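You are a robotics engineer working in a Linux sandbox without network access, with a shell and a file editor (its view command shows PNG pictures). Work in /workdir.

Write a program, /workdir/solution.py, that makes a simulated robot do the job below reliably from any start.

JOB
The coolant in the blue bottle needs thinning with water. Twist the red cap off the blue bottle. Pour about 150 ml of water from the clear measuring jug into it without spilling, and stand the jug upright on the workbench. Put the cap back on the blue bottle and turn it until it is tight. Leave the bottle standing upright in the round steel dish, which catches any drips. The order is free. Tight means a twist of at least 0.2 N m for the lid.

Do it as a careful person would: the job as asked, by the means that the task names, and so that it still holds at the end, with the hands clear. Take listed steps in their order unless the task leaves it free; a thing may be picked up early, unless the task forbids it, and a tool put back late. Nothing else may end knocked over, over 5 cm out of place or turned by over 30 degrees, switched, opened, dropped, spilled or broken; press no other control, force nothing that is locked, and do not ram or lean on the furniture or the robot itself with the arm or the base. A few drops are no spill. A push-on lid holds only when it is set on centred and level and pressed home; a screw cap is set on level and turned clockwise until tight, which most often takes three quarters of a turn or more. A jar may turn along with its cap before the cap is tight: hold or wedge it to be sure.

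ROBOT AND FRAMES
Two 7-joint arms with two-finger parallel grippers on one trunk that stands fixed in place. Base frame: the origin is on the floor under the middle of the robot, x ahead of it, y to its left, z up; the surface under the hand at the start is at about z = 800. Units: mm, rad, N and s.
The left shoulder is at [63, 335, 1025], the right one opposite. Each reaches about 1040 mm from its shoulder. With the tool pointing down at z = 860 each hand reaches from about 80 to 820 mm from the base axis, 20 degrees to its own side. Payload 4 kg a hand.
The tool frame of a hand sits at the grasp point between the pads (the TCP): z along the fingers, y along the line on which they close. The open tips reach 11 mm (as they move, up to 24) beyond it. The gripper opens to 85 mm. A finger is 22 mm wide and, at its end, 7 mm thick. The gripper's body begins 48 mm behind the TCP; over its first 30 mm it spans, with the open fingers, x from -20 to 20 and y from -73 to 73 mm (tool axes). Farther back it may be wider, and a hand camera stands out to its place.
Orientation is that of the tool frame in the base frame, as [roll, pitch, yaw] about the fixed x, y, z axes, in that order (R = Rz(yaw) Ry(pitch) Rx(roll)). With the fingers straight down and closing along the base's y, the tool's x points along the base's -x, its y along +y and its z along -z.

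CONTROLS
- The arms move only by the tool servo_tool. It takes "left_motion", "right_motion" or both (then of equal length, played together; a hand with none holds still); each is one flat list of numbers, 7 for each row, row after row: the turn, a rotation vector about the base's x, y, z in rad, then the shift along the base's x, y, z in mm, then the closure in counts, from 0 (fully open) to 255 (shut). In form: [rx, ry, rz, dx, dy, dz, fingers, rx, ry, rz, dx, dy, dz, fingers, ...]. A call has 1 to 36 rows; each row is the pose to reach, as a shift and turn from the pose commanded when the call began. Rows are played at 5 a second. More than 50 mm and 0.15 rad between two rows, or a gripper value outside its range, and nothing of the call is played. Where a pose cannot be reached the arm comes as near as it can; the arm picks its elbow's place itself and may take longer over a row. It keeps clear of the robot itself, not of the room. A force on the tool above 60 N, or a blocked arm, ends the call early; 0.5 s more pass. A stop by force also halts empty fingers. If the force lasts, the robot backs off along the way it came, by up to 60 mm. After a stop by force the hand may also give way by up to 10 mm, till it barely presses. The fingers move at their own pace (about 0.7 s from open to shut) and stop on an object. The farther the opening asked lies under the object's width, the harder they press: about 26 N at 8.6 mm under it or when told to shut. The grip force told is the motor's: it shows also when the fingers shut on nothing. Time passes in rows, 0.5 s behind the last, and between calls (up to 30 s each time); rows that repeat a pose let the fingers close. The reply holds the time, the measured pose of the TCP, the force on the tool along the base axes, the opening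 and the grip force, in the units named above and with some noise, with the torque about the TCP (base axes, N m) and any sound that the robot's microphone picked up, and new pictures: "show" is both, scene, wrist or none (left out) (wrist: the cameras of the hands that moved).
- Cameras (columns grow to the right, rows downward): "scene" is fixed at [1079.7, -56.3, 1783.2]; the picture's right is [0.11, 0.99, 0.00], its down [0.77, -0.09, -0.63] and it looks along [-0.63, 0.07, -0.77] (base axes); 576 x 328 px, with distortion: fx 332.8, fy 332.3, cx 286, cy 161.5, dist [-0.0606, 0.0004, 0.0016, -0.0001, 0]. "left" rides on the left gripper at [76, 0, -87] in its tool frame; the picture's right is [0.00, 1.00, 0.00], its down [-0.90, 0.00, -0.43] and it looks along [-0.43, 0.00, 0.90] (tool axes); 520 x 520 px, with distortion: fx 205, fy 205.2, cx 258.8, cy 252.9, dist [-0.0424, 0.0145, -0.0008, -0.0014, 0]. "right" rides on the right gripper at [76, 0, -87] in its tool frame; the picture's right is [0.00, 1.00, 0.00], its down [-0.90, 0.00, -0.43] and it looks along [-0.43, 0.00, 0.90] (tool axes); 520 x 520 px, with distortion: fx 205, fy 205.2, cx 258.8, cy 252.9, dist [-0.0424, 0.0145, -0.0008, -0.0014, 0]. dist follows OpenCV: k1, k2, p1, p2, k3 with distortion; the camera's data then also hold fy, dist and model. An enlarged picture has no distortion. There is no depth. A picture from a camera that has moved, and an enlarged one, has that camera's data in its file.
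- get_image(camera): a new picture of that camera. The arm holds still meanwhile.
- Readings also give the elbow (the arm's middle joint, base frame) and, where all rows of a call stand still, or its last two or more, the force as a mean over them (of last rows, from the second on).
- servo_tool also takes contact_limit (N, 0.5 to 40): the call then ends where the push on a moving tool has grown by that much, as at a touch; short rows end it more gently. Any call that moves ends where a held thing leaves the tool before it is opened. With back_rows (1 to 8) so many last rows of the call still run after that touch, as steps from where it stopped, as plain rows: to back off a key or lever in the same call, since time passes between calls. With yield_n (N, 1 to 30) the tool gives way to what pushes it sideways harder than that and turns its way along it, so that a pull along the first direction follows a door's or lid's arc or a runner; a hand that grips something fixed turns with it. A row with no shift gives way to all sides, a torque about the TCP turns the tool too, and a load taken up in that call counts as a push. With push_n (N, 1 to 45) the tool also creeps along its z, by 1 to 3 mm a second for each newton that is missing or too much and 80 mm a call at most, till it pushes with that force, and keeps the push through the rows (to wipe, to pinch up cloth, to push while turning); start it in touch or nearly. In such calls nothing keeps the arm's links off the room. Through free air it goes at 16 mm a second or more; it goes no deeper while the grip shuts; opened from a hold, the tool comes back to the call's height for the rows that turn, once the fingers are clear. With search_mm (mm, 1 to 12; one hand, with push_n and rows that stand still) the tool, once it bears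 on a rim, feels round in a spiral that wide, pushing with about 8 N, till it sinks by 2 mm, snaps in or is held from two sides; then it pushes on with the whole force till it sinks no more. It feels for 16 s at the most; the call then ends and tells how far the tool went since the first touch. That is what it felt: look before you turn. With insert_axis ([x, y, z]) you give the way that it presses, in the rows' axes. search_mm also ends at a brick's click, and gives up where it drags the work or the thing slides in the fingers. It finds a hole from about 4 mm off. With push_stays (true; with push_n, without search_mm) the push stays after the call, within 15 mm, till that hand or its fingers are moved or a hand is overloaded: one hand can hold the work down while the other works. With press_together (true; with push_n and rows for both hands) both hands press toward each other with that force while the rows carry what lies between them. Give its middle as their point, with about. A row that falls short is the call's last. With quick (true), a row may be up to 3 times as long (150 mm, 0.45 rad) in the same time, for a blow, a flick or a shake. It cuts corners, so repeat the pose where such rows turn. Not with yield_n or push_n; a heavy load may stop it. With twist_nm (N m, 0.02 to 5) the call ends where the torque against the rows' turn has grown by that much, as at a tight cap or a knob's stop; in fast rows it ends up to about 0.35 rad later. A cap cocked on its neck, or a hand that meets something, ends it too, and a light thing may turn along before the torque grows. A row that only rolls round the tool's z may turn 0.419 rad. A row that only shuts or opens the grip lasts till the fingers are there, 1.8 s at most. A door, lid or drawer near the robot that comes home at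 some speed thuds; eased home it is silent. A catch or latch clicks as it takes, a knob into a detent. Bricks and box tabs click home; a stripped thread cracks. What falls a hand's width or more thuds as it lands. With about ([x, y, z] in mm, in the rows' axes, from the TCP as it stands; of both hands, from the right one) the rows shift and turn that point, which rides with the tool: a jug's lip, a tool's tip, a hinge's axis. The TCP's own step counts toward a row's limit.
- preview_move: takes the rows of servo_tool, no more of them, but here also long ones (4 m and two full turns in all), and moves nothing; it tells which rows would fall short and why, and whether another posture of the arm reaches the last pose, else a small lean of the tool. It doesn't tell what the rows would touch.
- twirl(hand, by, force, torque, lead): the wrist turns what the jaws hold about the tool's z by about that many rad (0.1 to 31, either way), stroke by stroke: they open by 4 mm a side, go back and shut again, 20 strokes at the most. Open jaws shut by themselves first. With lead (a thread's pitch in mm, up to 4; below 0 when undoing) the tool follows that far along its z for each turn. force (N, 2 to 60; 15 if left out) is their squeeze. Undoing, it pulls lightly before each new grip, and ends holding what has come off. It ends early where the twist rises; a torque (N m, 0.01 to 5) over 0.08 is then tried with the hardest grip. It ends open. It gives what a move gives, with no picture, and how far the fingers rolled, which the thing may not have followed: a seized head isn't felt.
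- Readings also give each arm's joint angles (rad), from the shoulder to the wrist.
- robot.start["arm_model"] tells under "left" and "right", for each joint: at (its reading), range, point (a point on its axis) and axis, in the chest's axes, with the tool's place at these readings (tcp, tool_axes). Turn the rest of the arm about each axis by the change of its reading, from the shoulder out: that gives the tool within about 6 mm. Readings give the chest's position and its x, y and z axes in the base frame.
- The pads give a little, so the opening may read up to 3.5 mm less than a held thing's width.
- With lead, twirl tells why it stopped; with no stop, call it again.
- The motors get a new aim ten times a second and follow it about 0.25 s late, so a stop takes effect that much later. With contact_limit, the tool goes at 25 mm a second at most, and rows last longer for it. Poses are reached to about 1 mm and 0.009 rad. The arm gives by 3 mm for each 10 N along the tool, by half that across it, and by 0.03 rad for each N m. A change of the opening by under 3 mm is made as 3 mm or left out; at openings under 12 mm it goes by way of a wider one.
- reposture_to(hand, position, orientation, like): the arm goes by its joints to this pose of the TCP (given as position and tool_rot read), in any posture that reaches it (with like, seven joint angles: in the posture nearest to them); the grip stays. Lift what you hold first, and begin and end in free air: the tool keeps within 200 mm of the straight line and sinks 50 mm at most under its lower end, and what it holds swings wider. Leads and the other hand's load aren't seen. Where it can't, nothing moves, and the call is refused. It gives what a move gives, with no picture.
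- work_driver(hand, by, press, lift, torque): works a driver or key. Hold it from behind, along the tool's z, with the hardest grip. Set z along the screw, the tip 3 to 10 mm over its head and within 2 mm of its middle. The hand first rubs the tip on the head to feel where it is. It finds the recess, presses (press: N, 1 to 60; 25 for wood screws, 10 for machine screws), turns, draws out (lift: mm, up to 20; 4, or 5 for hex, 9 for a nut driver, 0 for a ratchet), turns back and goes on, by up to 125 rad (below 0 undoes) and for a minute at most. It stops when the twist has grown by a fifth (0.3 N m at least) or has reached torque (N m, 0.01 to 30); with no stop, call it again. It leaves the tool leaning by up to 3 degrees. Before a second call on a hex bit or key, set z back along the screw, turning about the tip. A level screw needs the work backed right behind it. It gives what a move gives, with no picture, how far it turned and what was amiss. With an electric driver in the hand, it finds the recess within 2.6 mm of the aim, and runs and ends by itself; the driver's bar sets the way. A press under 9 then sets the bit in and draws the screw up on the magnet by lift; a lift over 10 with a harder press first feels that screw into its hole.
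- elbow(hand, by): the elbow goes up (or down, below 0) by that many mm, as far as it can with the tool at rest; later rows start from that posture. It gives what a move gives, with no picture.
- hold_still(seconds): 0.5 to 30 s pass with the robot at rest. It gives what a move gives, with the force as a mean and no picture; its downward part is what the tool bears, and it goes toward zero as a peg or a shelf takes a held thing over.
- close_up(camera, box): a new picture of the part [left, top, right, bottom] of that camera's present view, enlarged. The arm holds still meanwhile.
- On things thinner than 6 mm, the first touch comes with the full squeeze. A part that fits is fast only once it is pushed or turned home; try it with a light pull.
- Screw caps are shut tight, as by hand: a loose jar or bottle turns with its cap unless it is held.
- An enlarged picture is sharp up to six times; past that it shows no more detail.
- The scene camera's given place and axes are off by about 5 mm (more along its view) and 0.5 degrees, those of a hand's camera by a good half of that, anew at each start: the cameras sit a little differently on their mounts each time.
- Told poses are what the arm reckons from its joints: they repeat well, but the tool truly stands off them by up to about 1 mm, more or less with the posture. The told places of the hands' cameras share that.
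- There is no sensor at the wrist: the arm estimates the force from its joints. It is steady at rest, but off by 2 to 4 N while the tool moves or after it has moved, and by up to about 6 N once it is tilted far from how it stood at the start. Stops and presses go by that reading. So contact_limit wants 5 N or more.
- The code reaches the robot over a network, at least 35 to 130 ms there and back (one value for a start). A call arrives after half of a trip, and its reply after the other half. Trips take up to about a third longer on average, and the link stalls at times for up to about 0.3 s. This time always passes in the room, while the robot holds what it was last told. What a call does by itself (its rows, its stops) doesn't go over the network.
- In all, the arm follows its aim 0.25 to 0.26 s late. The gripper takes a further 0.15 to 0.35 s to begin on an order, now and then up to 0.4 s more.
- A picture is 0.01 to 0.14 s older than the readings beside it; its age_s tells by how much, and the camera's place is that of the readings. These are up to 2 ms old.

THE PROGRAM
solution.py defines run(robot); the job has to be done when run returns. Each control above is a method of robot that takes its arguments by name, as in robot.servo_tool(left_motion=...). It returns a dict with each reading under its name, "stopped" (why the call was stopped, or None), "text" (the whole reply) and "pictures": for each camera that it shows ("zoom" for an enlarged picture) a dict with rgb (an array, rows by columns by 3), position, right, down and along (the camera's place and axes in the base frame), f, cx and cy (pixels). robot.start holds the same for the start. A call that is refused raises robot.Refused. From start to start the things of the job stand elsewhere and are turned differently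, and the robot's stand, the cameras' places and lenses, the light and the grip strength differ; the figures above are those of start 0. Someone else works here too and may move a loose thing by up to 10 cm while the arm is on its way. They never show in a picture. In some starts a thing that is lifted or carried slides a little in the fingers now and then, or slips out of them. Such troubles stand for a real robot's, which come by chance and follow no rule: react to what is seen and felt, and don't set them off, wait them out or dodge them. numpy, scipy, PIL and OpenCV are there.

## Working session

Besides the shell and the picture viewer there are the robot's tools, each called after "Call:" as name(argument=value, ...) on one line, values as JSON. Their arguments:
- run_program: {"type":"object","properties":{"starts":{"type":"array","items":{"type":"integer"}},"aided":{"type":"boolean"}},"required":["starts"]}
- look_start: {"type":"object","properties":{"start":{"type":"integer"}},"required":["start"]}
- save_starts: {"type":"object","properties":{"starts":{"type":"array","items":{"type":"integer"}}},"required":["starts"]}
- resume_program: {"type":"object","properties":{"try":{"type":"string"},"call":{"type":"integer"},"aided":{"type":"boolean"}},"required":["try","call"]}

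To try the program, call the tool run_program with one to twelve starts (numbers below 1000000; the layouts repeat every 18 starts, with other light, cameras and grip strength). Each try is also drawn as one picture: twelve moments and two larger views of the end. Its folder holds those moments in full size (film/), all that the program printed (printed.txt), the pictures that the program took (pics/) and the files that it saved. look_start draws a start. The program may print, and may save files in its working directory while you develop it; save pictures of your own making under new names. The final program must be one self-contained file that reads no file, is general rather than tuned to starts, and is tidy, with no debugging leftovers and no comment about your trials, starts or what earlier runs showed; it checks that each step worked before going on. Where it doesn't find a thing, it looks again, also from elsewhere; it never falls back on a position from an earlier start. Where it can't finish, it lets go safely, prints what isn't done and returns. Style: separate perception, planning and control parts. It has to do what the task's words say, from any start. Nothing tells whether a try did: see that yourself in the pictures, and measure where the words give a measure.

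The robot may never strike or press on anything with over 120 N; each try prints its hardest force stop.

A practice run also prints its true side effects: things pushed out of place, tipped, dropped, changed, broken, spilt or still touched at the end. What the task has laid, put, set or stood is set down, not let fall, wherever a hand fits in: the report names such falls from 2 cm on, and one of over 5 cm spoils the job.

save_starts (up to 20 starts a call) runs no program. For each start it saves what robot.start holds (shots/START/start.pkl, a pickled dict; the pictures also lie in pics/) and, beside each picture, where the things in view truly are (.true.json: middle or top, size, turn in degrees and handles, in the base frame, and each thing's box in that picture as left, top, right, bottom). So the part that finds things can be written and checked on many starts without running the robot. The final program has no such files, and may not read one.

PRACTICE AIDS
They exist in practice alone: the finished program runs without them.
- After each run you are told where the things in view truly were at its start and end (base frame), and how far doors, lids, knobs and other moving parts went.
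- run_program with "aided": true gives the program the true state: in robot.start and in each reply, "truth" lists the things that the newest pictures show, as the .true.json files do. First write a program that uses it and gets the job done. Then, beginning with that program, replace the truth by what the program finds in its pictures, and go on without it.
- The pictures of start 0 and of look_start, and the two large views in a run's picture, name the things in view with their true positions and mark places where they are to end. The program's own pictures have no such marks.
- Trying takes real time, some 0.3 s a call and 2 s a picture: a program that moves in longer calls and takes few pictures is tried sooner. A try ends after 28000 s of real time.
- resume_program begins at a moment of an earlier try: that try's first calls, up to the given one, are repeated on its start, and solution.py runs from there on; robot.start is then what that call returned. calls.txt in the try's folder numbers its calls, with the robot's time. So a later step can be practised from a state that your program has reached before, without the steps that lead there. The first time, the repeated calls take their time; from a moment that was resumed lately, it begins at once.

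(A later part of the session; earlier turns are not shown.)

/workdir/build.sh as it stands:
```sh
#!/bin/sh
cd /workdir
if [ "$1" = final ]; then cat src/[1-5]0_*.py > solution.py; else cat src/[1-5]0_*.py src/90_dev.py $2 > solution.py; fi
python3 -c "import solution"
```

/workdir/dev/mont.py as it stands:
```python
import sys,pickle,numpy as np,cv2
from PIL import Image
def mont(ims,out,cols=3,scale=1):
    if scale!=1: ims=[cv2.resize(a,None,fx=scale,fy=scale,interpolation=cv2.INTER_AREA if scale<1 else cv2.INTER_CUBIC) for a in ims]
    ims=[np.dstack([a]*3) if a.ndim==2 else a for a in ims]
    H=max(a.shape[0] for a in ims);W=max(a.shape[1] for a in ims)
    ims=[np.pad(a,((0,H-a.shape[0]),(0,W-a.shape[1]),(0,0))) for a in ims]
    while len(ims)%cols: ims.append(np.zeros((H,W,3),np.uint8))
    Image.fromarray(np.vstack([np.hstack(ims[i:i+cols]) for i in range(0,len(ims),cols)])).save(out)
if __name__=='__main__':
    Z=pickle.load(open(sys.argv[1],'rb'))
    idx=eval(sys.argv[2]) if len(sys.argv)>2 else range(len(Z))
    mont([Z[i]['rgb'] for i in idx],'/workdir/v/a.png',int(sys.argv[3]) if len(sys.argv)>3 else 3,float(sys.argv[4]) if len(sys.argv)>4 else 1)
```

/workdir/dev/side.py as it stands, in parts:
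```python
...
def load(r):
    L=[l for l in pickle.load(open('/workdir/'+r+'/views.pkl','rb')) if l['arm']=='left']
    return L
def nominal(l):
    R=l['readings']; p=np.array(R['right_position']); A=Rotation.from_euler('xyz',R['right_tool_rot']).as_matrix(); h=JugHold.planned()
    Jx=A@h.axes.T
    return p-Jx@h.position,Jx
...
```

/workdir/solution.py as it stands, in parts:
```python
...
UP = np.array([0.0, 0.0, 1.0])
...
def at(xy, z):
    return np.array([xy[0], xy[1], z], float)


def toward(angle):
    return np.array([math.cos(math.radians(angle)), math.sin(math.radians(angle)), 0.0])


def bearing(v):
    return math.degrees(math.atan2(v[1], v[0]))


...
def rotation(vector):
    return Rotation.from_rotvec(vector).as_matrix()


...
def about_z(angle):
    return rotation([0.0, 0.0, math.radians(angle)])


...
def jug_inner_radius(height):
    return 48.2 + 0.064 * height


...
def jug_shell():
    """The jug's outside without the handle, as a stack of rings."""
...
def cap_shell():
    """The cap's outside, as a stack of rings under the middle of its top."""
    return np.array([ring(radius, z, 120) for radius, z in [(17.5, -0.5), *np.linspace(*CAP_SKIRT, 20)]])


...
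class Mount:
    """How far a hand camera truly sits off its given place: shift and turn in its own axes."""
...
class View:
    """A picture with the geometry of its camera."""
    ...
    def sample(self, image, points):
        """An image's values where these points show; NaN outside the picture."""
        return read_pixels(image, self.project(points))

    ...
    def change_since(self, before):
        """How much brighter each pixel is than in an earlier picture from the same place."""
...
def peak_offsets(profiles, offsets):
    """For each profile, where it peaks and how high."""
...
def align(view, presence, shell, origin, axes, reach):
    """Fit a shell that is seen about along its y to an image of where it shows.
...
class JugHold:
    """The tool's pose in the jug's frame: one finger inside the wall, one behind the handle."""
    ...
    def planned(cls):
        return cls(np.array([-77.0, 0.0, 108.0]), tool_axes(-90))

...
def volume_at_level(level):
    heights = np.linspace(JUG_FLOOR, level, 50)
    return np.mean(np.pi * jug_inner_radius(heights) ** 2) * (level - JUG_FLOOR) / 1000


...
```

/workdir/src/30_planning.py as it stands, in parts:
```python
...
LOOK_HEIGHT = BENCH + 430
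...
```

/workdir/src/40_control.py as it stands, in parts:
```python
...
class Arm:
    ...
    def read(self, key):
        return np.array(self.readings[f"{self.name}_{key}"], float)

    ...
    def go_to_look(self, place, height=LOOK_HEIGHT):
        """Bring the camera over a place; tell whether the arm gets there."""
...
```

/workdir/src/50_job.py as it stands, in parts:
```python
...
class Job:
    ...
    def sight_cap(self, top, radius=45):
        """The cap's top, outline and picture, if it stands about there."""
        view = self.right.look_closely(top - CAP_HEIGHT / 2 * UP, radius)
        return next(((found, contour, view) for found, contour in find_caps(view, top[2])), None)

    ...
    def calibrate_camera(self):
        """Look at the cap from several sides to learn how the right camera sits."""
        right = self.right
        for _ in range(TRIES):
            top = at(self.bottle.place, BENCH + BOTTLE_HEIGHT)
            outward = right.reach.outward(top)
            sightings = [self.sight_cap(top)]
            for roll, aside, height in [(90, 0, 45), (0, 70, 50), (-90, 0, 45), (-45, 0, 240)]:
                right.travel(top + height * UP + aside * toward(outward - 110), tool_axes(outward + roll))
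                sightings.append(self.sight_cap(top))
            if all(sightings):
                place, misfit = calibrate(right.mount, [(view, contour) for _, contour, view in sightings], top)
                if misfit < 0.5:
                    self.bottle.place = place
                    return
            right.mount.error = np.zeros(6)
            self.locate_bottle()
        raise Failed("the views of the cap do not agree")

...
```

Call:
run_program(starts=[24,43,19,22,26,20], aided=true)

```text
start 24: the program ran to its end; ended at 68 s after 35 calls; force stops 0; side effects: none; picture: runs/019_start24/film.png
truly, at the start (base frame, mm): coolant bottle middle [494.0, -90.0, 911.0], turned 3.0 degrees; measuring jug middle [482.0, -302.0, 872.0], turned 60.0 degrees; workbench top [833.0, 326.0, 800.0], turned -90.0 degrees; steel parts dish middle [775.0, -120.0, 821.0], turned -90.0 degrees; lid middle [494.0, -90.0, 1015.0], turned 3.0 degrees
truly, at the end (base frame, mm): coolant bottle middle [490.0, 21.0, 911.0], turned 84.0 degrees; measuring jug middle [482.0, -302.0, 872.0], turned 60.0 degrees; workbench top [833.0, 326.0, 800.0], turned -90.0 degrees; steel parts dish middle [775.0, -120.0, 821.0], turned -90.0 degrees; lid middle [490.0, 21.0, 1015.0], turned 84.0 degrees; new pump inlet nut middle [811.0, 93.0, 937.0], turned to -0.0 degrees (shut 0.0, open 360.0); extension bar middle [702.0, 100.0, 807.0], turned 2.0 degrees
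truly, parts that move: new pump inlet nut turns from 0 (shut) to 360 (open) degrees: -0 at the start, -0 to -0 on the way, -0 at the end
^^^^^^^^^^^^^^^^^^^^^^^^^^^^^^^^^^^^^^^
  File "solution.py", line 873, in follow
    stopped = self._play(poses, speed, spin)
  File "solution.py", line 868, in _play
    raise Interrupted(f"the {self.name} hand fell short of its pose")
<run_path>.Interrupted: the right hand fell short of its pose

start 43: the program ran to its end; ended at 63 s after 35 calls; force stops 0; side effects: none; picture: runs/019_start43/film.png
truly, at the start (base frame, mm): coolant bottle middle [387.0, -112.0, 911.0], turned -40.0 degrees; measuring jug middle [416.0, -331.0, 872.0], turned -173.0 degrees; workbench top [732.0, 327.0, 800.0], turned -90.0 degrees; steel parts dish middle [675.0, -120.0, 821.0], turned -90.0 degrees; lid middle [387.0, -112.0, 1015.0], turned -40.0 degrees
truly, at the end (base frame, mm): coolant bottle middle [477.0, 20.0, 911.0], turned -96.0 degrees; measuring jug middle [416.0, -331.0, 872.0], turned -173.0 degrees; workbench top [732.0, 327.0, 800.0], turned -90.0 degrees; steel parts dish middle [675.0, -120.0, 821.0], turned -90.0 degrees; lid middle [477.0, 20.0, 1015.0], turned -96.0 degrees; new pump inlet nut middle [711.0, 93.0, 937.0], turned to -0.0 degrees (shut 0.0, open 360.0); extension bar middle [602.0, 100.0, 807.0], turned 2.0 degrees
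truly, parts that move: new pump inlet nut turns from 0 (shut) to 360 (open) degrees: -0 at the start, -0 to -0 on the way, -0 at the end; new pump soap barb slides from 0 (shut) to 0 (open) mm: 0 at the start, 0 to 0 on the way, 0 at the end
^^^^^^^^^^^^^^^^^^^^^^^^^^^^^^^^^^^^^^^
  File "solution.py", line 873, in follow
    stopped = self._play(poses, speed, spin)
  File "solution.py", line 868, in _play
    raise Interrupted(f"the {self.name} hand fell short of its pose")
<run_path>.Interrupted: the right hand fell short of its pose

start 19: the program ran to its end; ended at 60 s after 35 calls; force stops 0; side effects: none; picture: runs/019_start19/film.png
truly, at the start (base frame, mm): coolant bottle middle [576.0, 27.0, 911.0], turned 130.0 degrees; measuring jug middle [542.0, -211.0, 872.0], turned 159.0 degrees; workbench top [833.0, 226.0, 800.0], turned -90.0 degrees; steel parts dish middle [775.0, -220.0, 821.0], turned -90.0 degrees; lid middle [576.0, 27.0, 1015.0], turned 130.0 degrees
truly, at the end (base frame, mm): coolant bottle middle [487.0, 73.0, 911.0], turned 85.0 degrees; measuring jug middle [542.0, -211.0, 872.0], turned 159.0 degrees; workbench top [833.0, 226.0, 800.0], turned -90.0 degrees; steel parts dish middle [775.0, -220.0, 821.0], turned -90.0 degrees; lid middle [487.0, 73.0, 1015.0], turned 85.0 degrees; new pump inlet nut middle [811.0, -7.0, 937.0], turned to -0.0 degrees (shut 0.0, open 360.0); extension bar middle [702.0, 0.0, 807.0], turned 2.0 degrees; spanner middle [725.0, 230.0, 804.0], turned -86.0 degrees
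truly, parts that move: new pump inlet nut turns from 0 (shut) to 360 (open) degrees: -0 at the start, -0 to -0 on the way, -0 at the end
^^^^^^^^^^^^^^^^^^^^^^^^^^^^^^^^^^^^^^^
  File "solution.py", line 873, in follow
    stopped = self._play(poses, speed, spin)
  File "solution.py", line 868, in _play
    raise Interrupted(f"the {self.name} hand fell short of its pose")
<run_path>.Interrupted: the right hand fell short of its pose

start 22: the program ran to its end; ended at 61 s after 35 calls; force stops 0; side effects: none; picture: runs/019_start22/film.png
truly, at the start (base frame, mm): coolant bottle middle [543.0, -156.0, 911.0], turned 24.0 degrees; measuring jug middle [567.0, -311.0, 872.0], turned -180.0 degrees; workbench top [833.0, 276.0, 800.0], turned -90.0 degrees; steel parts dish middle [807.0, -175.0, 821.0], turned -170.0 degrees; lid middle [543.0, -156.0, 1015.0], turned 24.0 degrees
truly, at the end (base frame, mm): coolant bottle middle [488.0, 27.0, 911.0], turned 85.0 degrees; measuring jug middle [567.0, -311.0, 872.0], turned -180.0 degrees; workbench top [833.0, 276.0, 800.0], turned -90.0 degrees; steel parts dish middle [807.0, -175.0, 821.0], turned -170.0 degrees; lid middle [488.0, 27.0, 1015.0], turned 85.0 degrees; new pump inlet nut middle [811.0, 43.0, 937.0], turned to -0.0 degrees (shut 0.0, open 360.0); extension bar middle [702.0, 50.0, 807.0], turned 2.0 degrees
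truly, parts that move: new pump inlet nut turns from 0 (shut) to 360 (open) degrees: -0 at the start, -0 to -0 on the way, -0 at the end
^^^^^^^^^^^^^^^^^^^^^^^^^^^^^^^^^^^^^^^
  File "solution.py", line 873, in follow
    stopped = self._play(poses, speed, spin)
  File "solution.py", line 868, in _play
    raise Interrupted(f"the {self.name} hand fell short of its pose")
<run_path>.Interrupted: the right hand fell short of its pose

start 26: the program ran to its end; ended at 62 s after 35 calls; force stops 0; side effects: none; picture: runs/019_start26/film.png
truly, at the start (base frame, mm): coolant bottle middle [480.0, -99.0, 911.0], turned -136.0 degrees; measuring jug middle [503.0, -381.0, 872.0], turned 2.0 degrees; workbench top [832.0, 277.0, 800.0], turned -90.0 degrees; steel parts dish middle [709.0, -171.0, 821.0], turned 0.0 degrees; lid middle [480.0, -99.0, 1015.0], turned -137.0 degrees
truly, at the end (base frame, mm): coolant bottle middle [491.0, 22.0, 911.0], turned -96.0 degrees; measuring jug middle [503.0, -381.0, 872.0], turned 2.0 degrees; workbench top [832.0, 277.0, 800.0], turned -90.0 degrees; steel parts dish middle [709.0, -171.0, 821.0], turned 0.0 degrees; lid middle [491.0, 22.0, 1015.0], turned -96.0 degrees; new pump inlet nut middle [811.0, 43.0, 937.0], turned to -0.0 degrees (shut 0.0, open 360.0); extension bar middle [702.0, 50.0, 807.0], turned 2.0 degrees
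truly, parts that move: new pump inlet nut turns from 0 (shut) to 360 (open) degrees: -0 at the start, -0 to -0 on the way, -0 at the end
^^^^^^^^^^^^^^^^^^^^^^^^^^^^^^^^^^^^^^^
  File "solution.py", line 873, in follow
    stopped = self._play(poses, speed, spin)
  File "solution.py", line 868, in _play
    raise Interrupted(f"the {self.name} hand fell short of its pose")
<run_path>.Interrupted: the right hand fell short of its pose

start 20: the program ran to its end; ended at 60 s after 36 calls; force stops 0; side effects: none; picture: runs/019_start20/film.png
truly, at the start (base frame, mm): coolant bottle middle [417.0, -64.0, 911.0], turned -115.0 degrees; measuring jug middle [482.0, -258.0, 872.0], turned 97.0 degrees; workbench top [783.0, 276.0, 800.0], turned -90.0 degrees; steel parts dish middle [739.0, -172.0, 821.0], turned -85.0 degrees; lid middle [417.0, -64.0, 1015.0], turned -115.0 degrees
truly, at the end (base frame, mm): coolant bottle middle [483.0, 22.0, 911.0], turned -94.0 degrees; measuring jug middle [482.0, -258.0, 872.0], turned 97.0 degrees; workbench top [783.0, 276.0, 800.0], turned -90.0 degrees; steel parts dish middle [739.0, -172.0, 821.0], turned -85.0 degrees; lid middle [483.0, 22.0, 1015.0], turned -94.0 degrees; new pump inlet nut middle [761.0, 43.0, 937.0], turned to -0.0 degrees (shut 0.0, open 360.0); extension bar middle [652.0, 50.0, 807.0], turned 2.0 degrees
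truly, parts that move: new pump inlet nut turns from 0 (shut) to 360 (open) degrees: -0 at the start, -0 to -0 on the way, -0 at the end
^^^^^^^^^^^^^^^^^^^^^^^^^^^^^^^^^^^^^^^
  File "solution.py", line 873, in follow
    stopped = self._play(poses, speed, spin)
  File "solution.py", line 868, in _play
    raise Interrupted(f"the {self.name} hand fell short of its pose")
<run_path>.Interrupted: the right hand fell short of its pose
```

```bash
cd /workdir && python3 - <<'EOF'
p='src/50_job.py'; s=open(p).read()
s=s.replace("""            sightings = [self.sight_cap(top)]
            for roll, aside, height in [(90, 0, 45), (0, 70, 50), (-90, 0, 45), (-45, 0, 240)]:""","""            sightings = [self.sight_cap(top)]
            right.go_to_look(top, LOOK_HEIGHT + 130)
            sightings.append(self.sight_cap(top))
            for roll, aside, height in [(90, 0, 45), (0, 70, 50), (-90, 0, 45)]:""")
open(p,'w').write(s)
EOF
./build.sh dev dev/exp11.py
```

```text
(no output)
```

Call:
run_program(starts=[24,43,19,22,26,20], aided=true)

```text
start 24: the program ran to its end; ended at 340 s after 149 calls; force stops 0; side effects: none; picture: runs/020_start24/film.png
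truly, at the start (base frame, mm): coolant bottle middle [494.0, -90.0, 911.0], turned 3.0 degrees; measuring jug middle [482.0, -302.0, 872.0], turned 60.0 degrees; workbench top [833.0, 326.0, 800.0], turned -90.0 degrees; steel parts dish middle [775.0, -120.0, 821.0], turned -90.0 degrees; lid middle [494.0, -90.0, 1015.0], turned 3.0 degrees
truly, at the end (base frame, mm): coolant bottle middle [777.0, -120.0, 925.0], turned 83.0 degrees; measuring jug middle [483.0, -300.0, 872.0], turned 60.0 degrees; workbench top [833.0, 326.0, 800.0], turned -90.0 degrees; steel parts dish middle [775.0, -120.0, 821.0], turned -90.0 degrees; lid middle [777.0, -120.0, 1029.0], turned -97.0 degrees; new pump inlet nut middle [811.0, 93.0, 937.0], turned to -0.0 degrees (shut 0.0, open 360.0); new pump soap barb middle [903.0, 15.0, 880.0], slid to 0.0 (shut 0.0, open 0.0); extension bar middle [702.0, 100.0, 807.0], turned 2.0 degrees; pliers middle [723.0, -312.0, 808.0], turned -82.0 degrees; new pump middle [900.0, 100.0, 876.0], turned 110.0 degrees; spanner middle [725.0, 330.0, 804.0], turned -86.0 degrees; funnel middle [1020.0, -130.0, 862.0], turned -60.0 degrees; socket middle [819.0, 222.0, 813.0], turned -55.0 degrees; socket middle [815.0, 258.0, 813.0], turned -75.0 degrees; socket middle [819.0, 294.0, 813.0], turned -95.0 degrees; socket middle [815.0, 330.0, 813.0], turned -115.0 degrees
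truly, parts that move: new pump inlet nut turns from 0 (shut) to 360 (open) degrees: -0 at the start, -0 to -0 on the way, -0 at the end; new pump soap barb slides from 0 (shut) to 0 (open) mm: 0 at the start, 0 to 0 on the way, 0 at the end
v0 346.2 v1 209.0 poured 137.2 onset 55.0 end 65.2

start 43: the program ran to its end; ended at 187 s after 81 calls; force stops 0; side effects: water jug tipped; water jug is still touched; motor oil is still touched; picture: runs/020_start43/film.png
truly, at the start (base frame, mm): coolant bottle middle [387.0, -112.0, 911.0], turned -40.0 degrees; measuring jug middle [416.0, -331.0, 872.0], turned -173.0 degrees; workbench top [732.0, 327.0, 800.0], turned -90.0 degrees; steel parts dish middle [675.0, -120.0, 821.0], turned -90.0 degrees; lid middle [387.0, -112.0, 1015.0], turned -40.0 degrees
truly, at the end (base frame, mm): coolant bottle middle [478.0, 19.0, 912.0], turned -96.0 degrees; measuring jug middle [642.0, -179.0, 1048.0], turned 12.0 degrees; workbench top [732.0, 327.0, 800.0], turned -90.0 degrees; steel parts dish middle [675.0, -120.0, 821.0], turned -90.0 degrees; extension bar middle [602.0, 100.0, 807.0], turned 2.0 degrees; new pump inlet nut middle [711.0, 93.0, 937.0], turned to -0.0 degrees (shut 0.0, open 360.0); lid middle [377.0, -132.0, 811.0], turned -169.0 degrees; socket middle [719.0, 222.0, 813.0], turned -55.0 degrees; new pump middle [800.0, 100.0, 876.0], turned 110.0 degrees; new pump soap barb middle [803.0, 16.0, 880.0], slid to 0.0 (shut 0.0, open 0.0); spanner middle [625.0, 330.0, 804.0], turned -86.0 degrees; socket middle [715.0, 258.0, 813.0], turned -75.0 degrees; pliers middle [623.0, -312.0, 808.0], turned -82.0 degrees; socket middle [719.0, 294.0, 813.0], turned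 -95.0 degrees; socket middle [715.0, 330.0, 813.0], turned -115.0 degrees; funnel middle [920.0, -130.0, 862.0], turned -60.0 degrees
truly, parts that move: new pump inlet nut turns from 0 (shut) to 360 (open) degrees: -0 at the start, -0 to -0 on the way, -0 at the end; new pump soap barb slides from 0 (shut) to 0 (open) mm: 0 at the start, 0 to 0 on the way, 0 at the end

start 19: the program ran to its end; ended at 186 s after 75 calls; force stops 0; side effects: water jug is still touched; motor oil is still touched; picture: runs/020_start19/film.png
truly, at the start (base frame, mm): coolant bottle middle [576.0, 27.0, 911.0], turned 130.0 degrees; measuring jug middle [542.0, -211.0, 872.0], turned 159.0 degrees; workbench top [833.0, 226.0, 800.0], turned -90.0 degrees; steel parts dish middle [775.0, -220.0, 821.0], turned -90.0 degrees; lid middle [576.0, 27.0, 1015.0], turned 130.0 degrees
truly, at the end (base frame, mm): coolant bottle middle [499.0, 71.0, 912.0], turned 85.0 degrees; measuring jug middle [629.0, -128.0, 1002.0], turned 3.0 degrees; workbench top [833.0, 226.0, 800.0], turned -90.0 degrees; steel parts dish middle [775.0, -220.0, 821.0], turned -90.0 degrees; lid middle [570.0, -8.0, 811.0], turned 161.0 degrees; new pump inlet nut middle [811.0, -7.0, 937.0], turned to -0.0 degrees (shut 0.0, open 360.0); extension bar middle [702.0, 0.0, 807.0], turned 2.0 degrees; spanner middle [725.0, 230.0, 804.0], turned -86.0 degrees; new pump middle [900.0, 0.0, 876.0], turned 110.0 degrees; socket middle [815.0, 158.0, 813.0], turned -75.0 degrees; socket middle [819.0, 122.0, 813.0], turned -55.0 degrees; socket middle [819.0, 194.0, 813.0], turned -95.0 degrees; socket middle [815.0, 230.0, 813.0], turned -115.0 degrees; pliers middle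 [722.0, -412.0, 808.0], turned -82.0 degrees; funnel middle [1020.0, -230.0, 862.0], turned -60.0 degrees
truly, parts that move: new pump inlet nut turns from 0 (shut) to 360 (open) degrees: -0 at the start, -0 to -0 on the way, -0 at the end
^^^^^^^^^^^^^^^^^^^^^^^^^^^^^^^^^^^^^^^
  File "solution.py", line 873, in follow
    stopped = self._play(poses, speed, spin)
  File "solution.py", line 868, in _play
    raise Interrupted(f"the {self.name} hand fell short of its pose")
<run_path>.Interrupted: the right hand fell short of its pose

start 22: the program ran to its end; ended at 355 s after 151 calls; force stops 0; side effects: none; picture: runs/020_start22/film.png
truly, at the start (base frame, mm): coolant bottle middle [543.0, -156.0, 911.0], turned 24.0 degrees; measuring jug middle [567.0, -311.0, 872.0], turned -180.0 degrees; workbench top [833.0, 276.0, 800.0], turned -90.0 degrees; steel parts dish middle [807.0, -175.0, 821.0], turned -170.0 degrees; lid middle [543.0, -156.0, 1015.0], turned 24.0 degrees
truly, at the end (base frame, mm): coolant bottle middle [808.0, -176.0, 925.0], turned 85.0 degrees; measuring jug middle [567.0, -311.0, 872.0], turned -179.0 degrees; workbench top [833.0, 276.0, 800.0], turned -90.0 degrees; steel parts dish middle [807.0, -175.0, 821.0], turned -170.0 degrees; lid middle [808.0, -176.0, 1029.0], turned -108.0 degrees; new pump inlet nut middle [811.0, 43.0, 937.0], turned to -0.0 degrees (shut 0.0, open 360.0); new pump soap barb middle [903.0, -35.0, 880.0], slid to 0.0 (shut 0.0, open 0.0); extension bar middle [702.0, 50.0, 807.0], turned 2.0 degrees; new pump middle [900.0, 50.0, 876.0], turned 110.0 degrees; spanner middle [725.0, 280.0, 804.0], turned -86.0 degrees; pliers middle [722.0, -362.0, 808.0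], turned -82.0 degrees; funnel middle [1020.0, -180.0, 862.0], turned -60.0 degrees; socket middle [815.0, 208.0, 813.0], turned -75.0 degrees; socket middle [819.0, 172.0, 813.0], turned -55.0 degrees; socket middle [819.0, 244.0, 813.0], turned -95.0 degrees; socket middle [815.0, 280.0, 813.0], turned -115.0 degrees
truly, parts that move: new pump inlet nut turns from 0 (shut) to 360 (open) degrees: -0 at the start, -0 to -0 on the way, -0 at the end; new pump soap barb slides from 0 (shut) to 0 (open) mm: 0 at the start, 0 to 0 on the way, 0 at the end
v0 301.5 v1 160.1 poured 141.4 onset 57.0 end 67.7

start 26: the program ran to its end; ended at 330 s after 149 calls; force stops 0; side effects: none; picture: runs/020_start26/film.png
truly, at the start (base frame, mm): coolant bottle middle [480.0, -99.0, 911.0], turned -136.0 degrees; measuring jug middle [503.0, -381.0, 872.0], turned 2.0 degrees; workbench top [832.0, 277.0, 800.0], turned -90.0 degrees; steel parts dish middle [709.0, -171.0, 821.0], turned 0.0 degrees; lid middle [480.0, -99.0, 1015.0], turned -137.0 degrees
truly, at the end (base frame, mm): coolant bottle middle [709.0, -171.0, 925.0], turned -98.0 degrees; measuring jug middle [504.0, -381.0, 872.0], turned 2.0 degrees; workbench top [832.0, 277.0, 800.0], turned -90.0 degrees; steel parts dish middle [709.0, -171.0, 821.0], turned 0.0 degrees; lid middle [709.0, -171.0, 1029.0], turned 84.0 degrees; new pump inlet nut middle [811.0, 43.0, 937.0], turned to -0.0 degrees (shut 0.0, open 360.0); extension bar middle [702.0, 50.0, 807.0], turned 2.0 degrees; pliers middle [723.0, -362.0, 808.0], turned -82.0 degrees; new pump soap barb middle [903.0, -34.0, 880.0], slid to 0.0 (shut 0.0, open 0.0); spanner middle [725.0, 280.0, 804.0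], turned -86.0 degrees; new pump middle [900.0, 50.0, 876.0], turned 110.0 degrees; socket middle [815.0, 208.0, 813.0], turned -75.0 degrees; socket middle [819.0, 172.0, 813.0], turned -55.0 degrees; socket middle [819.0, 244.0, 813.0], turned -95.0 degrees; socket middle [815.0, 280.0, 813.0], turned -115.0 degrees; funnel middle [1020.0, -180.0, 862.0], turned -60.0 degrees
truly, parts that move: new pump inlet nut turns from 0 (shut) to 360 (open) degrees: -0 at the start, -0 to -0 on the way, -0 at the end; new pump soap barb slides from 0 (shut) to 0 (open) mm: 0 at the start, 0 to 0 on the way, 0 at the end
v0 384.0 v1 257.4 poured 126.6 onset 53.4 end 63.2

start 20: the program ran to its end; ended at 199 s after 84 calls; force stops 0; side effects: water jug tipped; water jug is still touched; motor oil is still touched; picture: runs/020_start20/film.png
truly, at the start (base frame, mm): coolant bottle middle [417.0, -64.0, 911.0], turned -115.0 degrees; measuring jug middle [482.0, -258.0, 872.0], turned 97.0 degrees; workbench top [783.0, 276.0, 800.0], turned -90.0 degrees; steel parts dish middle [739.0, -172.0, 821.0], turned -85.0 degrees; lid middle [417.0, -64.0, 1015.0], turned -115.0 degrees
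truly, at the end (base frame, mm): coolant bottle middle [485.0, 21.0, 912.0], turned -95.0 degrees; measuring jug middle [639.0, -178.0, 1059.0], turned 5.0 degrees; workbench top [783.0, 276.0, 800.0], turned -90.0 degrees; steel parts dish middle [739.0, -172.0, 821.0], turned -85.0 degrees; lid middle [596.0, -59.0, 811.0], turned -1.0 degrees; extension bar middle [652.0, 50.0, 807.0], turned 2.0 degrees; new pump inlet nut middle [761.0, 43.0, 937.0], turned to -0.0 degrees (shut 0.0, open 360.0); spanner middle [675.0, 280.0, 804.0], turned -86.0 degrees; socket middle [769.0, 172.0, 813.0], turned -55.0 degrees; socket middle [765.0, 208.0, 813.0], turned -75.0 degrees; new pump soap barb middle [853.0, -35.0, 880.0], slid to 0.0 (shut 0.0, open 0.0); socket middle [769.0, 244.0, 813.0], turned -95.0 degrees; new pump middle [850.0, 50.0, 876.0], turned 110.0 degrees; pliers middle [672.0, -362.0, 808.0], turned -82.0 degrees; socket middle [765.0, 280.0, 813.0], turned -115.0 degrees; funnel middle [970.0, -180.0, 862.0], turned -60.0 degrees
truly, parts that move: new pump inlet nut turns from 0 (shut) to 360 (open) degrees: -0 at the start, -0 to -0 on the way, -0 at the end; new pump soap barb slides from 0 (shut) to 0 (open) mm: 0 at the start, 0 to 0 on the way, 0 at the end
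```

```bash
cd /workdir && for s in 43 19 20 24; do echo == $s; cat runs/020_start$s/log.txt | cut -c1-200 | grep -v "^ *File\|^ *\^\|^    " | grep -v "force on the tool changed" | sed -n '/calibrate_camera/,$p'; done; grep -h calibrate_camera runs/020*/log.txt | cut -c1-200; grep "line 1[34]" runs/020_start19/log.txt
```

```text
== 43
[36 t61] calibrate_camera None err [-0. -1.] 0.0 ([478.0, 19.0, 911.0], -96.0, 0) mount [ 2.48  0.69 -4.45 -0.17 -0.16  0.04]
[40 t75] hold_bottle None err [-0. -1.] 0.0 ([478.0, 19.0, 912.0], -96.0, 0) [-0.7   1.52 -1.13  1.77 -0.51  0.74  2.27] [ 374.   608.9 1051. ] 56.8 32.9
[46 t84] take_by_cap True err [ 0.7 -1.1] 0.0 ([477.0, 19.0, 912.0], -96.0, 0)
  [47 t118] twirl twirl<uncap<_exp<<module> | it has come off its thread and is still held ['fingers rolled: -6.126', 'strokes: 4', 'stopped: it has come off its thread and is still held'] R [478.0, 1
[48 t119] uncap None 
[55 t132] park_cap None  at [ 377.74297083 -132.08996914]
[61 t141] locate_jug None err [0.9 0.1] -0.3 s0.98 ([416.0, -331.0, 872.0], -173.0, 0)
[64 t146] hover_over_jug 348.1 err [0.9 0.1] -0.3 s0.98 ([416.0, -331.0, 872.0], -173.0, 0)
[67 t153] take_jug 348.1  q [ 0.02  0.17  0.05  2.19 -0.    0.78 -1.42] 49.9 33.2
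upright t173 tilt 0.5 true 5 [ -3.7  -3.7 -15.9] 47.6 33.1
upright t175 tilt 0.5 true 5 [ -3.6  -3.8 -17. ] 47.6 33.4
upright t178 tilt 0.5 true 5 [ -3.6  -3.8 -16.9] 47.6 33.0
far t187 tilt 49.7 true 54 [ -3.1  -3.8 -16.8] 47.6 32.5
slid
cpu 2.5
== 19
[36 t58] calibrate_camera None err [-1.  -1.3] -0.5 ([499.0, 72.0, 911.0], 85.0, 0) mount [-1.71  3.01 -6.22  0.18 -0.13  0.23]
[40 t72] hold_bottle None err [-1.  -0.3] -0.5 ([499.0, 71.0, 911.0], 85.0, 0) [-0.78  1.5  -1.1   1.69 -0.46  0.88  2.21] [ 352.   631.  1061.1] 56.7 34.9
[46 t81] take_by_cap True err [-0.5 -0.6] -0.5 ([499.0, 71.0, 911.0], 85.0, 0)
  [47 t115] twirl twirl<uncap<_exp<<module> | it has come off its thread and is still held ['fingers rolled: -6.126', 'strokes: 4', 'stopped: it has come off its thread and is still held'] R [499.5, 7
[48 t117] uncap None 
[57 t143] park_cap None  at [568.49785239  -9.61042292]
[63 t152] locate_jug None err [-0.5 -0.1] -0.2 s0.98 ([542.0, -211.0, 872.0], 159.0, 0)
[66 t158] hover_over_jug 284.8 err [-0.5 -0.1] -0.2 s0.98 ([542.0, -211.0, 872.0], 159.0, 0)
[69 t164] take_jug 284.8  q [ 0.51  0.47  0.27  1.74 -0.14  0.95 -2.13] 49.6 34.6
  [75 t186] servo_tool _servo<_play<follow<move |  ['right hand out of reach, approached as far as the arm can: row 5 (row 5: joint 4 at its end (1 is at the shoulder); short by 8.0 mm and 0.0 rad)'] 
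Traceback (most recent call last):
<run_path>.Interrupted: the right hand fell short of its pose

cpu 2.5
== 20
[37 t59] calibrate_camera None err [ 0.6 -0.4] 0.5 ([485.0, 21.0, 911.0], -95.0, 0) mount [ 0.54 -2.34 -0.52 -0.06  0.54  0.4 ]
[41 t74] hold_bottle None err [ 0.6 -0.4] 0.5 ([485.0, 21.0, 911.0], -95.0, 0) [-0.72  1.53 -1.14  1.78 -0.52  0.71  2.27] [ 371.1  613.  1046.9] 56.7 43.6
[47 t83] take_by_cap True err [0.4 0.1] 0.5 ([485.0, 21.0, 911.0], -95.0, 0)
  [48 t118] twirl twirl<uncap<_exp<<module> | it has come off its thread and is still held ['fingers rolled: -6.301', 'strokes: 4', 'stopped: it has come off its thread and is still held'] R [484.9, 1
[49 t119] uncap None 
[58 t146] park_cap None  at [595.40537265 -58.8983766 ]
[64 t155] locate_jug None err [0.9 0. ] -0.5 s0.99 ([482.0, -258.0, 872.0], 97.0, 0)
[68 t164] hover_over_jug 297.6 err [0.9 0. ] -0.5 s0.99 ([482.0, -258.0, 872.0], 97.0, 0)
[71 t170] take_jug 297.6  q [ 0.16  0.46 -0.22  1.74  0.12  0.95  2.83] 49.7 42.0
upright t185 tilt 0.2 true 1 [-2.7 -0.9 -4.8] 48.9 38.7
upright t186 tilt 0.2 true 1 [-2.6 -0.9 -4.3] 48.9 38.6
upright t189 tilt 0.2 true 1 [-2.6 -0.9 -4.3] 48.9 38.8
far t198 tilt 52.2 true 53 [-1.2 -1.7 -4.5] 48.9 38.5
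slid
cpu 2.9
== 24
[36 t64] calibrate_camera None err [-0.9  0.6] -0.5 ([495.0, 21.0, 911.0], 85.0, 0) mount [ 3.25  0.82 -0.88  0.29  0.28  0.52]
[40 t79] hold_bottle None err [0.1 0.6] -0.5 ([494.0, 21.0, 912.0], 85.0, 0) [-0.7   1.52 -1.13  1.72 -0.5   0.77  2.24] [ 377.   605.9 1051.1] 56.8 24.4
[46 t88] take_by_cap True err [-1.1  0.7] -0.5 ([494.0, 21.0, 912.0], 85.0, 0)
  [47 t122] twirl twirl<uncap<_exp<<module> | it has come off its thread and is still held ['fingers rolled: -5.952', 'strokes: 4', 'stopped: it has come off its thread and is still held'] R [493.6, 2
[48 t123] uncap None 
[56 t141] park_cap None  at [602.85705318 -58.29657909]
[62 t150] locate_jug None err [-0.3 -0.1] 0.0 s0.98 ([482.0, -302.0, 872.0], 60.0, 0)
[65 t157] hover_over_jug 346.2 err [-0.3 -0.1] 0.0 s0.98 ([482.0, -302.0, 872.0], 60.0, 0)
[68 t163] take_jug 346.2  q [ 0.42  0.51  0.36  1.68 -0.21  1.    2.63] 50.0 24.0
upright t177 tilt 0.2 true 0 [-1.3  0.6 -0.6] 50.0 24.4
upright t179 tilt 0.2 true 0 [-1.3  0.2 -1.4] 50.0 24.2
upright t181 tilt 0.2 true 0 [-1.3  0.3 -1.4] 50.0 24.1
far t191 tilt 50.3 true 50 [-1.5  0.4 -1.1] 50.0 24.3
near t197 tilt 49.9 true 50 [-2.   0.  -1.5] 50.0 24.8
end t214 tilt 65.3 true 65 [-1.5  0.1 -1.5] 50.0 23.9
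upright t228 tilt 0.3 true 0 [-1.9  0.8 -1.6] 49.6 24.2
upright t230 tilt 0.3 true 0 [-1.6  0.3 -1.6] 49.6 24.1
upright t233 tilt 0.3 true 0 [-1.6  0.3 -1.6] 49.6 24.7
[105 t250] hover_over_jug 209.0 err [-1.3 -2.1] 0.0 s0.98 ([483.0, -300.0, 872.0], 60.0, 0)
[108 t256] locate_loose_cap None err [0.2 1. ] ([603.0, -58.0, 811.0], 177.0, 0)
[114 t266] fetch_cap None 
  [121 t304] twirl twirl<recap<_exp<<module> | the twist at the wrist rose to the torque asked for ['fingers rolled: 4.468', 'strokes: 4', 'stopped: the twist at the wrist rose to the torque asked for
[124 t306] recap None ([494.0, 22.0, 1016.0], -97.0, 0) ([494.0, 22.0, 912.0], 83.0, 0)
[126 t310] locate_dish None err [0.6 0.4]
[132 t318] locate_bottle None err [-1.1  0.4] -0.5 ([494.0, 22.0, 911.0], 83.0, 0)
[137 t325] take_by_cap True err [-0.5  0.1] -0.5 ([494.0, 22.0, 912.0], 83.0, 0)
[149 t340] stand_in_dish None 
cpu 3.6
[36 t58] calibrate_camera None err [-1.  -1.3] -0.5 ([499.0, 72.0, 911.0], 85.0, 0) mount [-1.71  3.01 -6.22  0.18 -0.13  0.23]
[37 t59] calibrate_camera None err [ 0.6 -0.4] 0.5 ([485.0, 21.0, 911.0], -95.0, 0) mount [ 0.54 -2.34 -0.52 -0.06  0.54  0.4 ]
[36 t62] calibrate_camera None err [0.8 0. ] 0.0 ([499.0, 26.0, 911.0], 85.0, 0) mount [ 0.37  2.08 -3.81 -0.15  0.11  0.09]
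[36 t64] calibrate_camera None err [-0.9  0.6] -0.5 ([495.0, 21.0, 911.0], 85.0, 0) mount [ 3.25  0.82 -0.88  0.29  0.28  0.52]
[36 t59] calibrate_camera None err [-0.2 -0.8] 0.0 ([486.0, 17.0, 911.0], -96.0, 0) mount [ 2.53 -0.22  2.22 -0.07  0.01  0.19]
[36 t61] calibrate_camera None err [-0. -1.] 0.0 ([478.0, 19.0, 911.0], -96.0, 0) mount [ 2.48  0.69 -4.45 -0.17 -0.16  0.04]
  File "solution.py", line 1391, in run
  File "solution.py", line 1422, in _exp
```

```bash
cd /workdir && cat > dev/t23.py <<'EOF'
from side import load, nominal
from solution import *
from mont import mont
ims=[]
for s in (24,43,26):
    L=load(f'runs/020_start{s}'); print([(i,l['tag'][:6]) for i,l in enumerate(L)])
    d=View(L[5]['pic'],Mount()).change_since(View(L[1]['pic'],Mount()))
    ims+=[np.array(L[5]['pic']['rgb']),np.uint8(np.clip(128+d*800,0,255))]
L=load('runs/020_start26')
ims+=[np.array(L[i]['pic']['rgb']) for i in (0,12,13,14,8,7)]
mont(ims,'v/a.png',4,.7)
EOF
python3 dev/t23.py
```

```text
[(0, '_exp<<'), (1, '_exp<<'), (2, '_exp<<'), (3, '_exp<<'), (4, '_exp<<'), (5, '_exp<<'), (6, '_exp<<'), (7, '_exp<<'), (8, '_exp<<'), (9, '_exp<<'), (10, '_exp<<'), (11, '_exp<<'), (12, 'recap<'), (13, 'recap<'), (14, 'recap<')]
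[(0, '_exp<<'), (1, '_exp<<'), (2, '_exp<<'), (3, '_exp<<'), (4, '_exp<<'), (5, '_exp<<'), (6, '_exp<<')]
[(0, '_exp<<'), (1, '_exp<<'), (2, '_exp<<'), (3, '_exp<<'), (4, '_exp<<'), (5, '_exp<<'), (6, '_exp<<'), (7, '_exp<<'), (8, '_exp<<'), (9, '_exp<<'), (10, '_exp<<'), (11, '_exp<<'), (12, 'recap<'), (13, 'recap<'), (14, 'recap<')]
```

View /workdir/v/a.png

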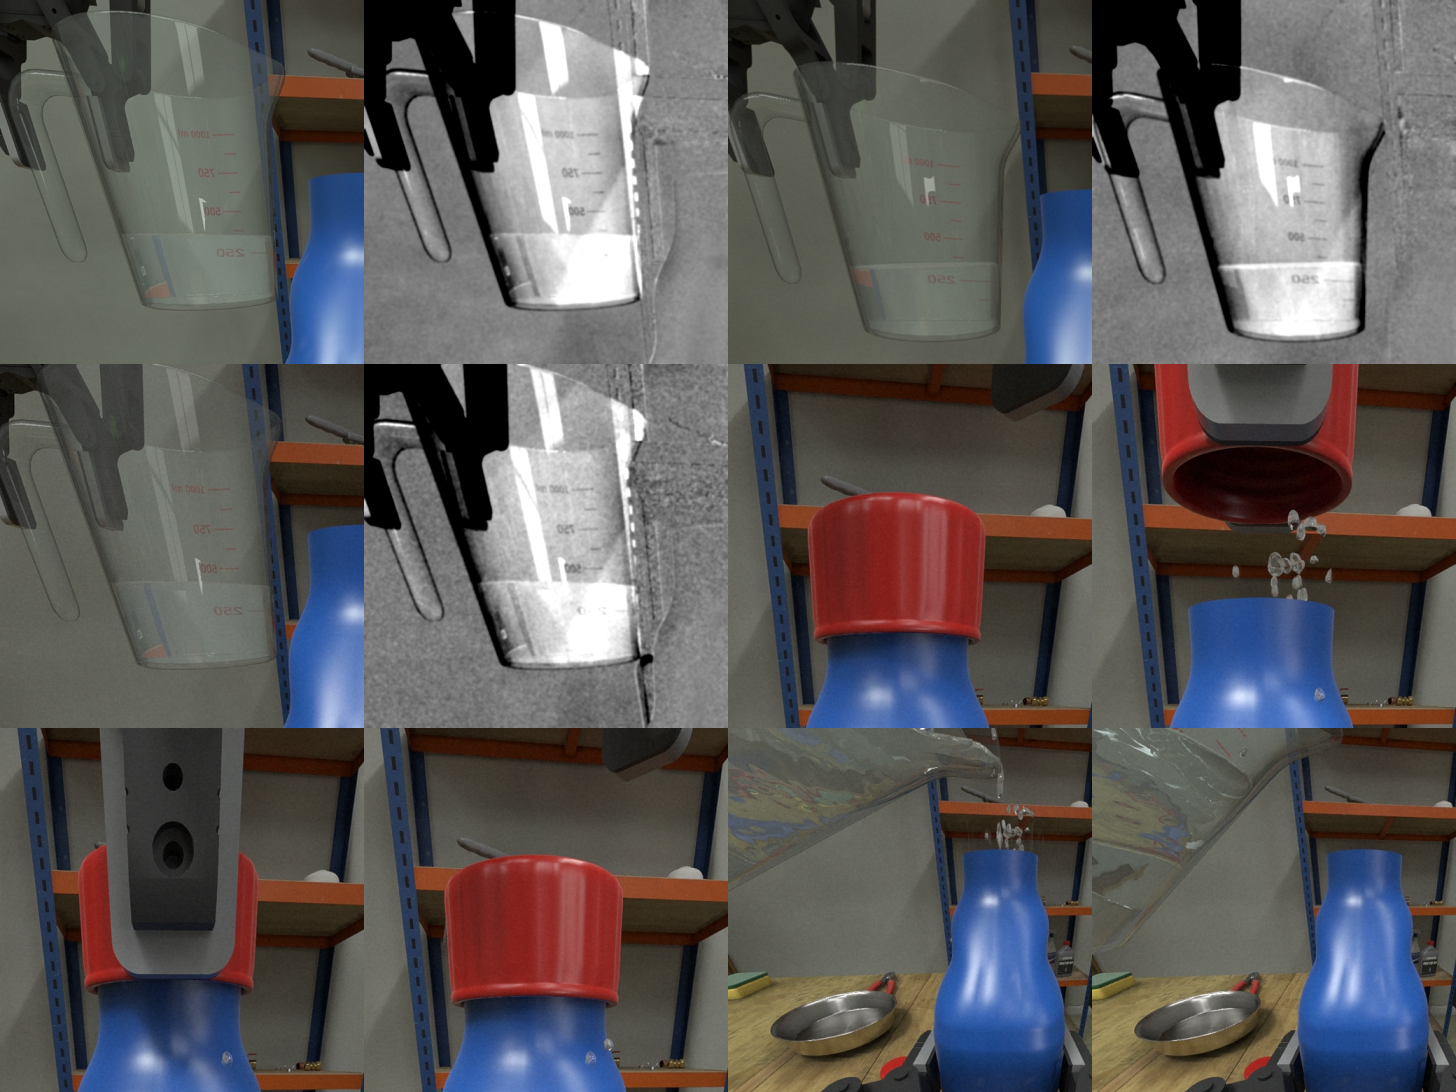

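```bash
cd /workdir && cat > dev/t24.py <<'EOF'
from side import load, nominal
from solution import *
import time
TRUE={24:330,43:339,22:301,26:368,20:284}
def level(view, change, origin, axes):
    facing = bearing(view.origin - origin)
    outward = np.array([toward(facing + a) for a in np.arange(-50, 51, 2.0)])
    heights = np.arange(8, 90, 0.25)
    wall = outward[:, None] * jug_inner_radius(heights)[:, None] + heights[:, None] * axes[:, 2]
    grey = view.sample(change, wall + origin)
    drop = np.clip(np.nan_to_num(grey[:, :-6] - grey[:, 6:]), -0.06, 0.06).mean(0)
    l, h = peak_offsets(drop[None], heights[3:-3])
    return l[0], h[0], drop[np.abs(heights[3:-3]-l[0])>2].max()
PIV=JugHold.planned().position
for s in TRUE:
    L=load(f'runs/020_start{s}'); m=Mount(); V=[View(l['pic'],m) for l in L]
    top=at(L[0]['truth']['coolant bottle']['centre'],1026)
    for k in range(2):
        axes = about_z(bearing(top - V[0].origin) - 90); t0=time.time()
        mo,sh=align(V[0], np.clip(V[0].red / 0.2, 0, 1), cap_shell(), top, axes, (10, 10, 12))
        print(s,'cap',(axes@mo[:3]).round(1),np.degrees(mo[4]).round(1),'s%.2f'%sh,'%.1fs'%(time.time()-t0))
        m.error[:3]-=(axes@mo[:3])@V[0].given_axes
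    for i in range(3,min(12,len(L))):
        b=2 if i in (7,8) else 1
        d=V[i].change_since(V[b]); o,J=nominal(L[i]); t0=time.time()
        mo,sh=align(V[i], np.tanh(np.abs(d) / 0.05), jug_shell() - PIV, o+J@PIV, J, (8, 22, 6))
        J2=J@rotation(mo[3:]); o2=o+J@(PIV+mo[:3])-J2@PIV
        T=L[i]['truth']['measuring jug']
        txt=''
        if J[2,2]>.9:
            l=level(V[i],d,o2,J2); txt='L %.2f %.3f %.3f V %.0f true0 %d'%(*l,volume_at_level(l[0]),TRUE[s])
        print('   ',i,mo[:3].round(1),np.degrees(mo[4]).round(2),'s%.2f'%sh,'err',((o2+J2@[-14,0,72.5]-T['centre'])@J).round(1),txt,'%.1fs'%(time.time()-t0))
    for i in range(12,len(L)):
        R=L[i]['readings']; t=top if i>12 else np.array(R['right_position'])+[0,0,-2]
        mo,sh=align(V[i], np.clip(V[i].red / 0.2, 0, 1), cap_shell(), t, axes, (10, 10, 12))
        print('   cap',i,(axes@mo[:3]).round(1),np.degrees(mo[4]).round(1),'s%.2f'%sh,'true',(L[i]['truth']['lid']['centre']+11*UP-t).round(1),L[i]['truth']['lid']['tilt'])
EOF
python3 dev/t24.py
```

```text
24 cap [ 1.9 -0.1  6.6] 0.7 s0.59 0.6s
24 cap [ 0.  -0.  -0.1] 0.6 s0.61 0.6s
    3 [-0.5 -0.  -4.6] -0.12 s0.79 err [ 0.9 -0.7 -3.9] L 48.80 0.042 0.014 V 354 true0 330 0.6s
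    4 [-0.6 -0.4 -4.6] -0.08 s0.78 err [ 0.8 -0.6 -3.1] L 48.48 0.048 0.013 V 351 true0 330 0.6s
    5 [-0.5 -0.4 -4.6] -0.08 s0.79 err [ 0.8 -0.7 -3.1] L 48.46 0.048 0.013 V 351 true0 330 0.6s
    6 [ 2.2 -1.1 -2.2] 0.14 s0.86 err [ 3.7 -1.5 -1.2]  0.5s
    7 [ 1.   1.3 -1.6] 0.11 s0.91 err [ 2.9  1.3 -0.3]  0.4s
    8 [ 2.   0.2 -1.9] 0.1 s0.89 err [ 3.5  0.2 -0.5]  0.4s
    9 [-0.3 -0.5 -4.3] 0.35 s0.73 err [ 1.4 -1.3 -3. ] L 33.41 0.056 0.014 V 229 true0 330 0.6s
    10 [-0.4 -0.3 -4.1] 0.28 s0.77 err [ 1.  -0.7 -2.9] L 33.24 0.058 0.013 V 228 true0 330 0.6s
    11 [-0.5 -0.2 -4. ] 0.29 s0.74 err [ 0.9 -0.6 -2.8] L 33.21 0.058 0.014 V 228 true0 330 0.6s
   cap 12 [ 1.2  0.6 -2. ] -0.0 s0.87 true [ 0.4 -0.5  0.9] 0
   cap 13 [0.4 1.2 4.8] 0.5 s0.54 true [0. 0. 4.] 0
   cap 14 [-0.2  0.3 -0.3] 0.8 s0.59 true [0. 1. 1.] 0
43 cap [ 1.7 -1.6  1.1] 0.1 s0.76 0.5s
43 cap [ 0.1 -0.2  0.1] -0.2 s0.76 0.5s
    3 [  1.8  -3.9 -10.9] 4.88 s0.84 err [ 2.3 -0.3 -0.2] L 51.17 0.056 0.008 V 374 true0 339 0.6s
    4 [  1.9  -4.2 -12. ] 4.89 s0.84 err [ 2.3 -0.4 -0.2] L 51.62 0.060 0.009 V 378 true0 339 0.6s
    5 [  1.9  -4.2 -11.9] 4.88 s0.85 err [ 2.3 -0.5 -0.2] L 51.67 0.060 0.009 V 378 true0 339 0.6s
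    6 [  2.   -3.3 -11.2] 4.73 s0.80 err [1.9 0.4 0.5]  0.5s
22 cap [-0.2 -0.8  0.1] -0.6 s0.84 0.5s
22 cap [-0.1 -0.1  0.1] -0.3 s0.88 0.5s
    3 [-2.3 -1.1 -2.7] -0.58 s0.73 err [-0.5 -1.3 -2.5] L 44.55 0.052 0.019 V 319 true0 301 0.6s
    4 [-2.3 -0.9 -2.7] -0.53 s0.73 err [-0.4 -1.3 -2.2] L 44.71 0.049 0.018 V 320 true0 301 0.6s
    5 [-2.3 -1.  -2.7] -0.56 s0.72 err [-0.4 -1.4 -2.2] L 44.75 0.051 0.019 V 321 true0 301 0.6s
    6 [-0.2 -2.8 -1.2] -0.12 s0.82 err [ 2.2 -3.2 -0.9]  0.6s
    7 [-0.4  0.2 -1.6] -0.11 s0.89 err [ 2.2  0.4 -1.1]  0.4s
    8 [ 0.4 -0.2 -0.5] -0.17 s0.87 err [ 1.7 -0.2  0.1]  0.4s
    9 [-2.1 -1.2 -2.4] -0.26 s0.73 err [ 0.  -1.5 -2. ] L 32.05 0.042 0.019 V 218 true0 301 0.6s
    10 [-2.1 -1.3 -2.4] -0.28 s0.77 err [-0.3 -1.7 -1.7] L 30.39 0.054 0.020 V 205 true0 301 0.6s
    11 [-2.1 -1.2 -2.4] -0.29 s0.75 err [-0.3 -1.7 -1.9] L 30.45 0.054 0.019 V 206 true0 301 0.6s
   cap 12 [ 0.8  1.6 -0.2] -0.5 s0.90 true [1.2 0.1 0.2] 0
   cap 13 [0.1 2.1 5. ] 0.1 s0.67 true [0. 0. 4.] 0
   cap 14 [-0.2  0.   0.1] -0.0 s0.85 true [0. 0. 1.] 0
26 cap [2.  2.7 5.8] 0.3 s0.66 0.5s
26 cap [-0.   0.1 -0. ] 0.3 s0.64 0.5s
    3 [-0.8  0.4 -2.2] -0.36 s0.73 err [ 0.7  0.4 -1.6] L 53.10 0.049 0.010 V 390 true0 368 0.6s
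    4 [-0.5  0.3 -1.6] -0.29 s0.79 err [ 1.5  0.7 -1.6] L 52.87 0.050 0.012 V 388 true0 368 0.6s
    5 [-0.6  0.2 -1.7] -0.29 s0.73 err [ 1.4  0.6 -1.7] L 52.95 0.049 0.013 V 389 true0 368 0.6s
    6 [ 1.5 -0.3 -0.3] -0.47 s0.79 err [ 3.1 -0.2 -0.4]  0.5s
    7 [ 0.8  0.9 -0.8] -0.38 s0.82 err [ 1.8  0.8 -0.8]  0.4s
    8 [1.3 0.1 0.4] -0.51 s0.92 err [1.9 0.  0.2]  0.4s
    9 [-1.   0.9 -1.8] -0.33 s0.74 err [ 0.7  1.1 -1.4] L 37.76 0.051 0.014 V 264 true0 368 0.6s
    10 [-0.6  0.5 -1.8] -0.43 s0.72 err [ 0.8  0.3 -1.4] L 37.65 0.058 0.012 V 263 true0 368 0.6s
    11 [-0.5  0.6 -1.8] -0.45 s0.71 err [ 0.9  0.3 -1.3] L 37.69 0.058 0.013 V 263 true0 368 0.6s
   cap 12 [ 0.7  0.5 -0.6] -0.7 s0.77 true [ 0.5  0.  -0.4] 0
   cap 13 [0.9 0.7 3.1] -0.2 s0.49 true [1. 0. 4.] 0
   cap 14 [0.2 0.1 0.1] -0.3 s0.66 true [0. 0. 1.] 0
20 cap [3.  6.8 4.1] 0.6 s0.69 0.7s
20 cap [ 0.1  0.7 -0.2] 0.4 s0.66 0.5s
    3 [-0.1 -1.5 -3.7] 1.55 s0.85 err [ 1.6 -0.7 -0.6] L 43.99 0.036 0.015 V 315 true0 284 0.6s
    4 [-0.5 -1.5 -3.6] 1.5 s0.86 err [ 1.2 -0.7 -1. ] L 42.43 0.049 0.013 V 302 true0 284 0.6s
    5 [-0.4 -1.5 -3.6] 1.5 s0.87 err [ 1.3 -0.7 -0.9] L 42.43 0.049 0.013 V 302 true0 284 0.6s
    6 [ 0.4 -1.4 -3.3] 1.5 s0.82 err [ 0.6  0.3 -0.4]  0.5s
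```

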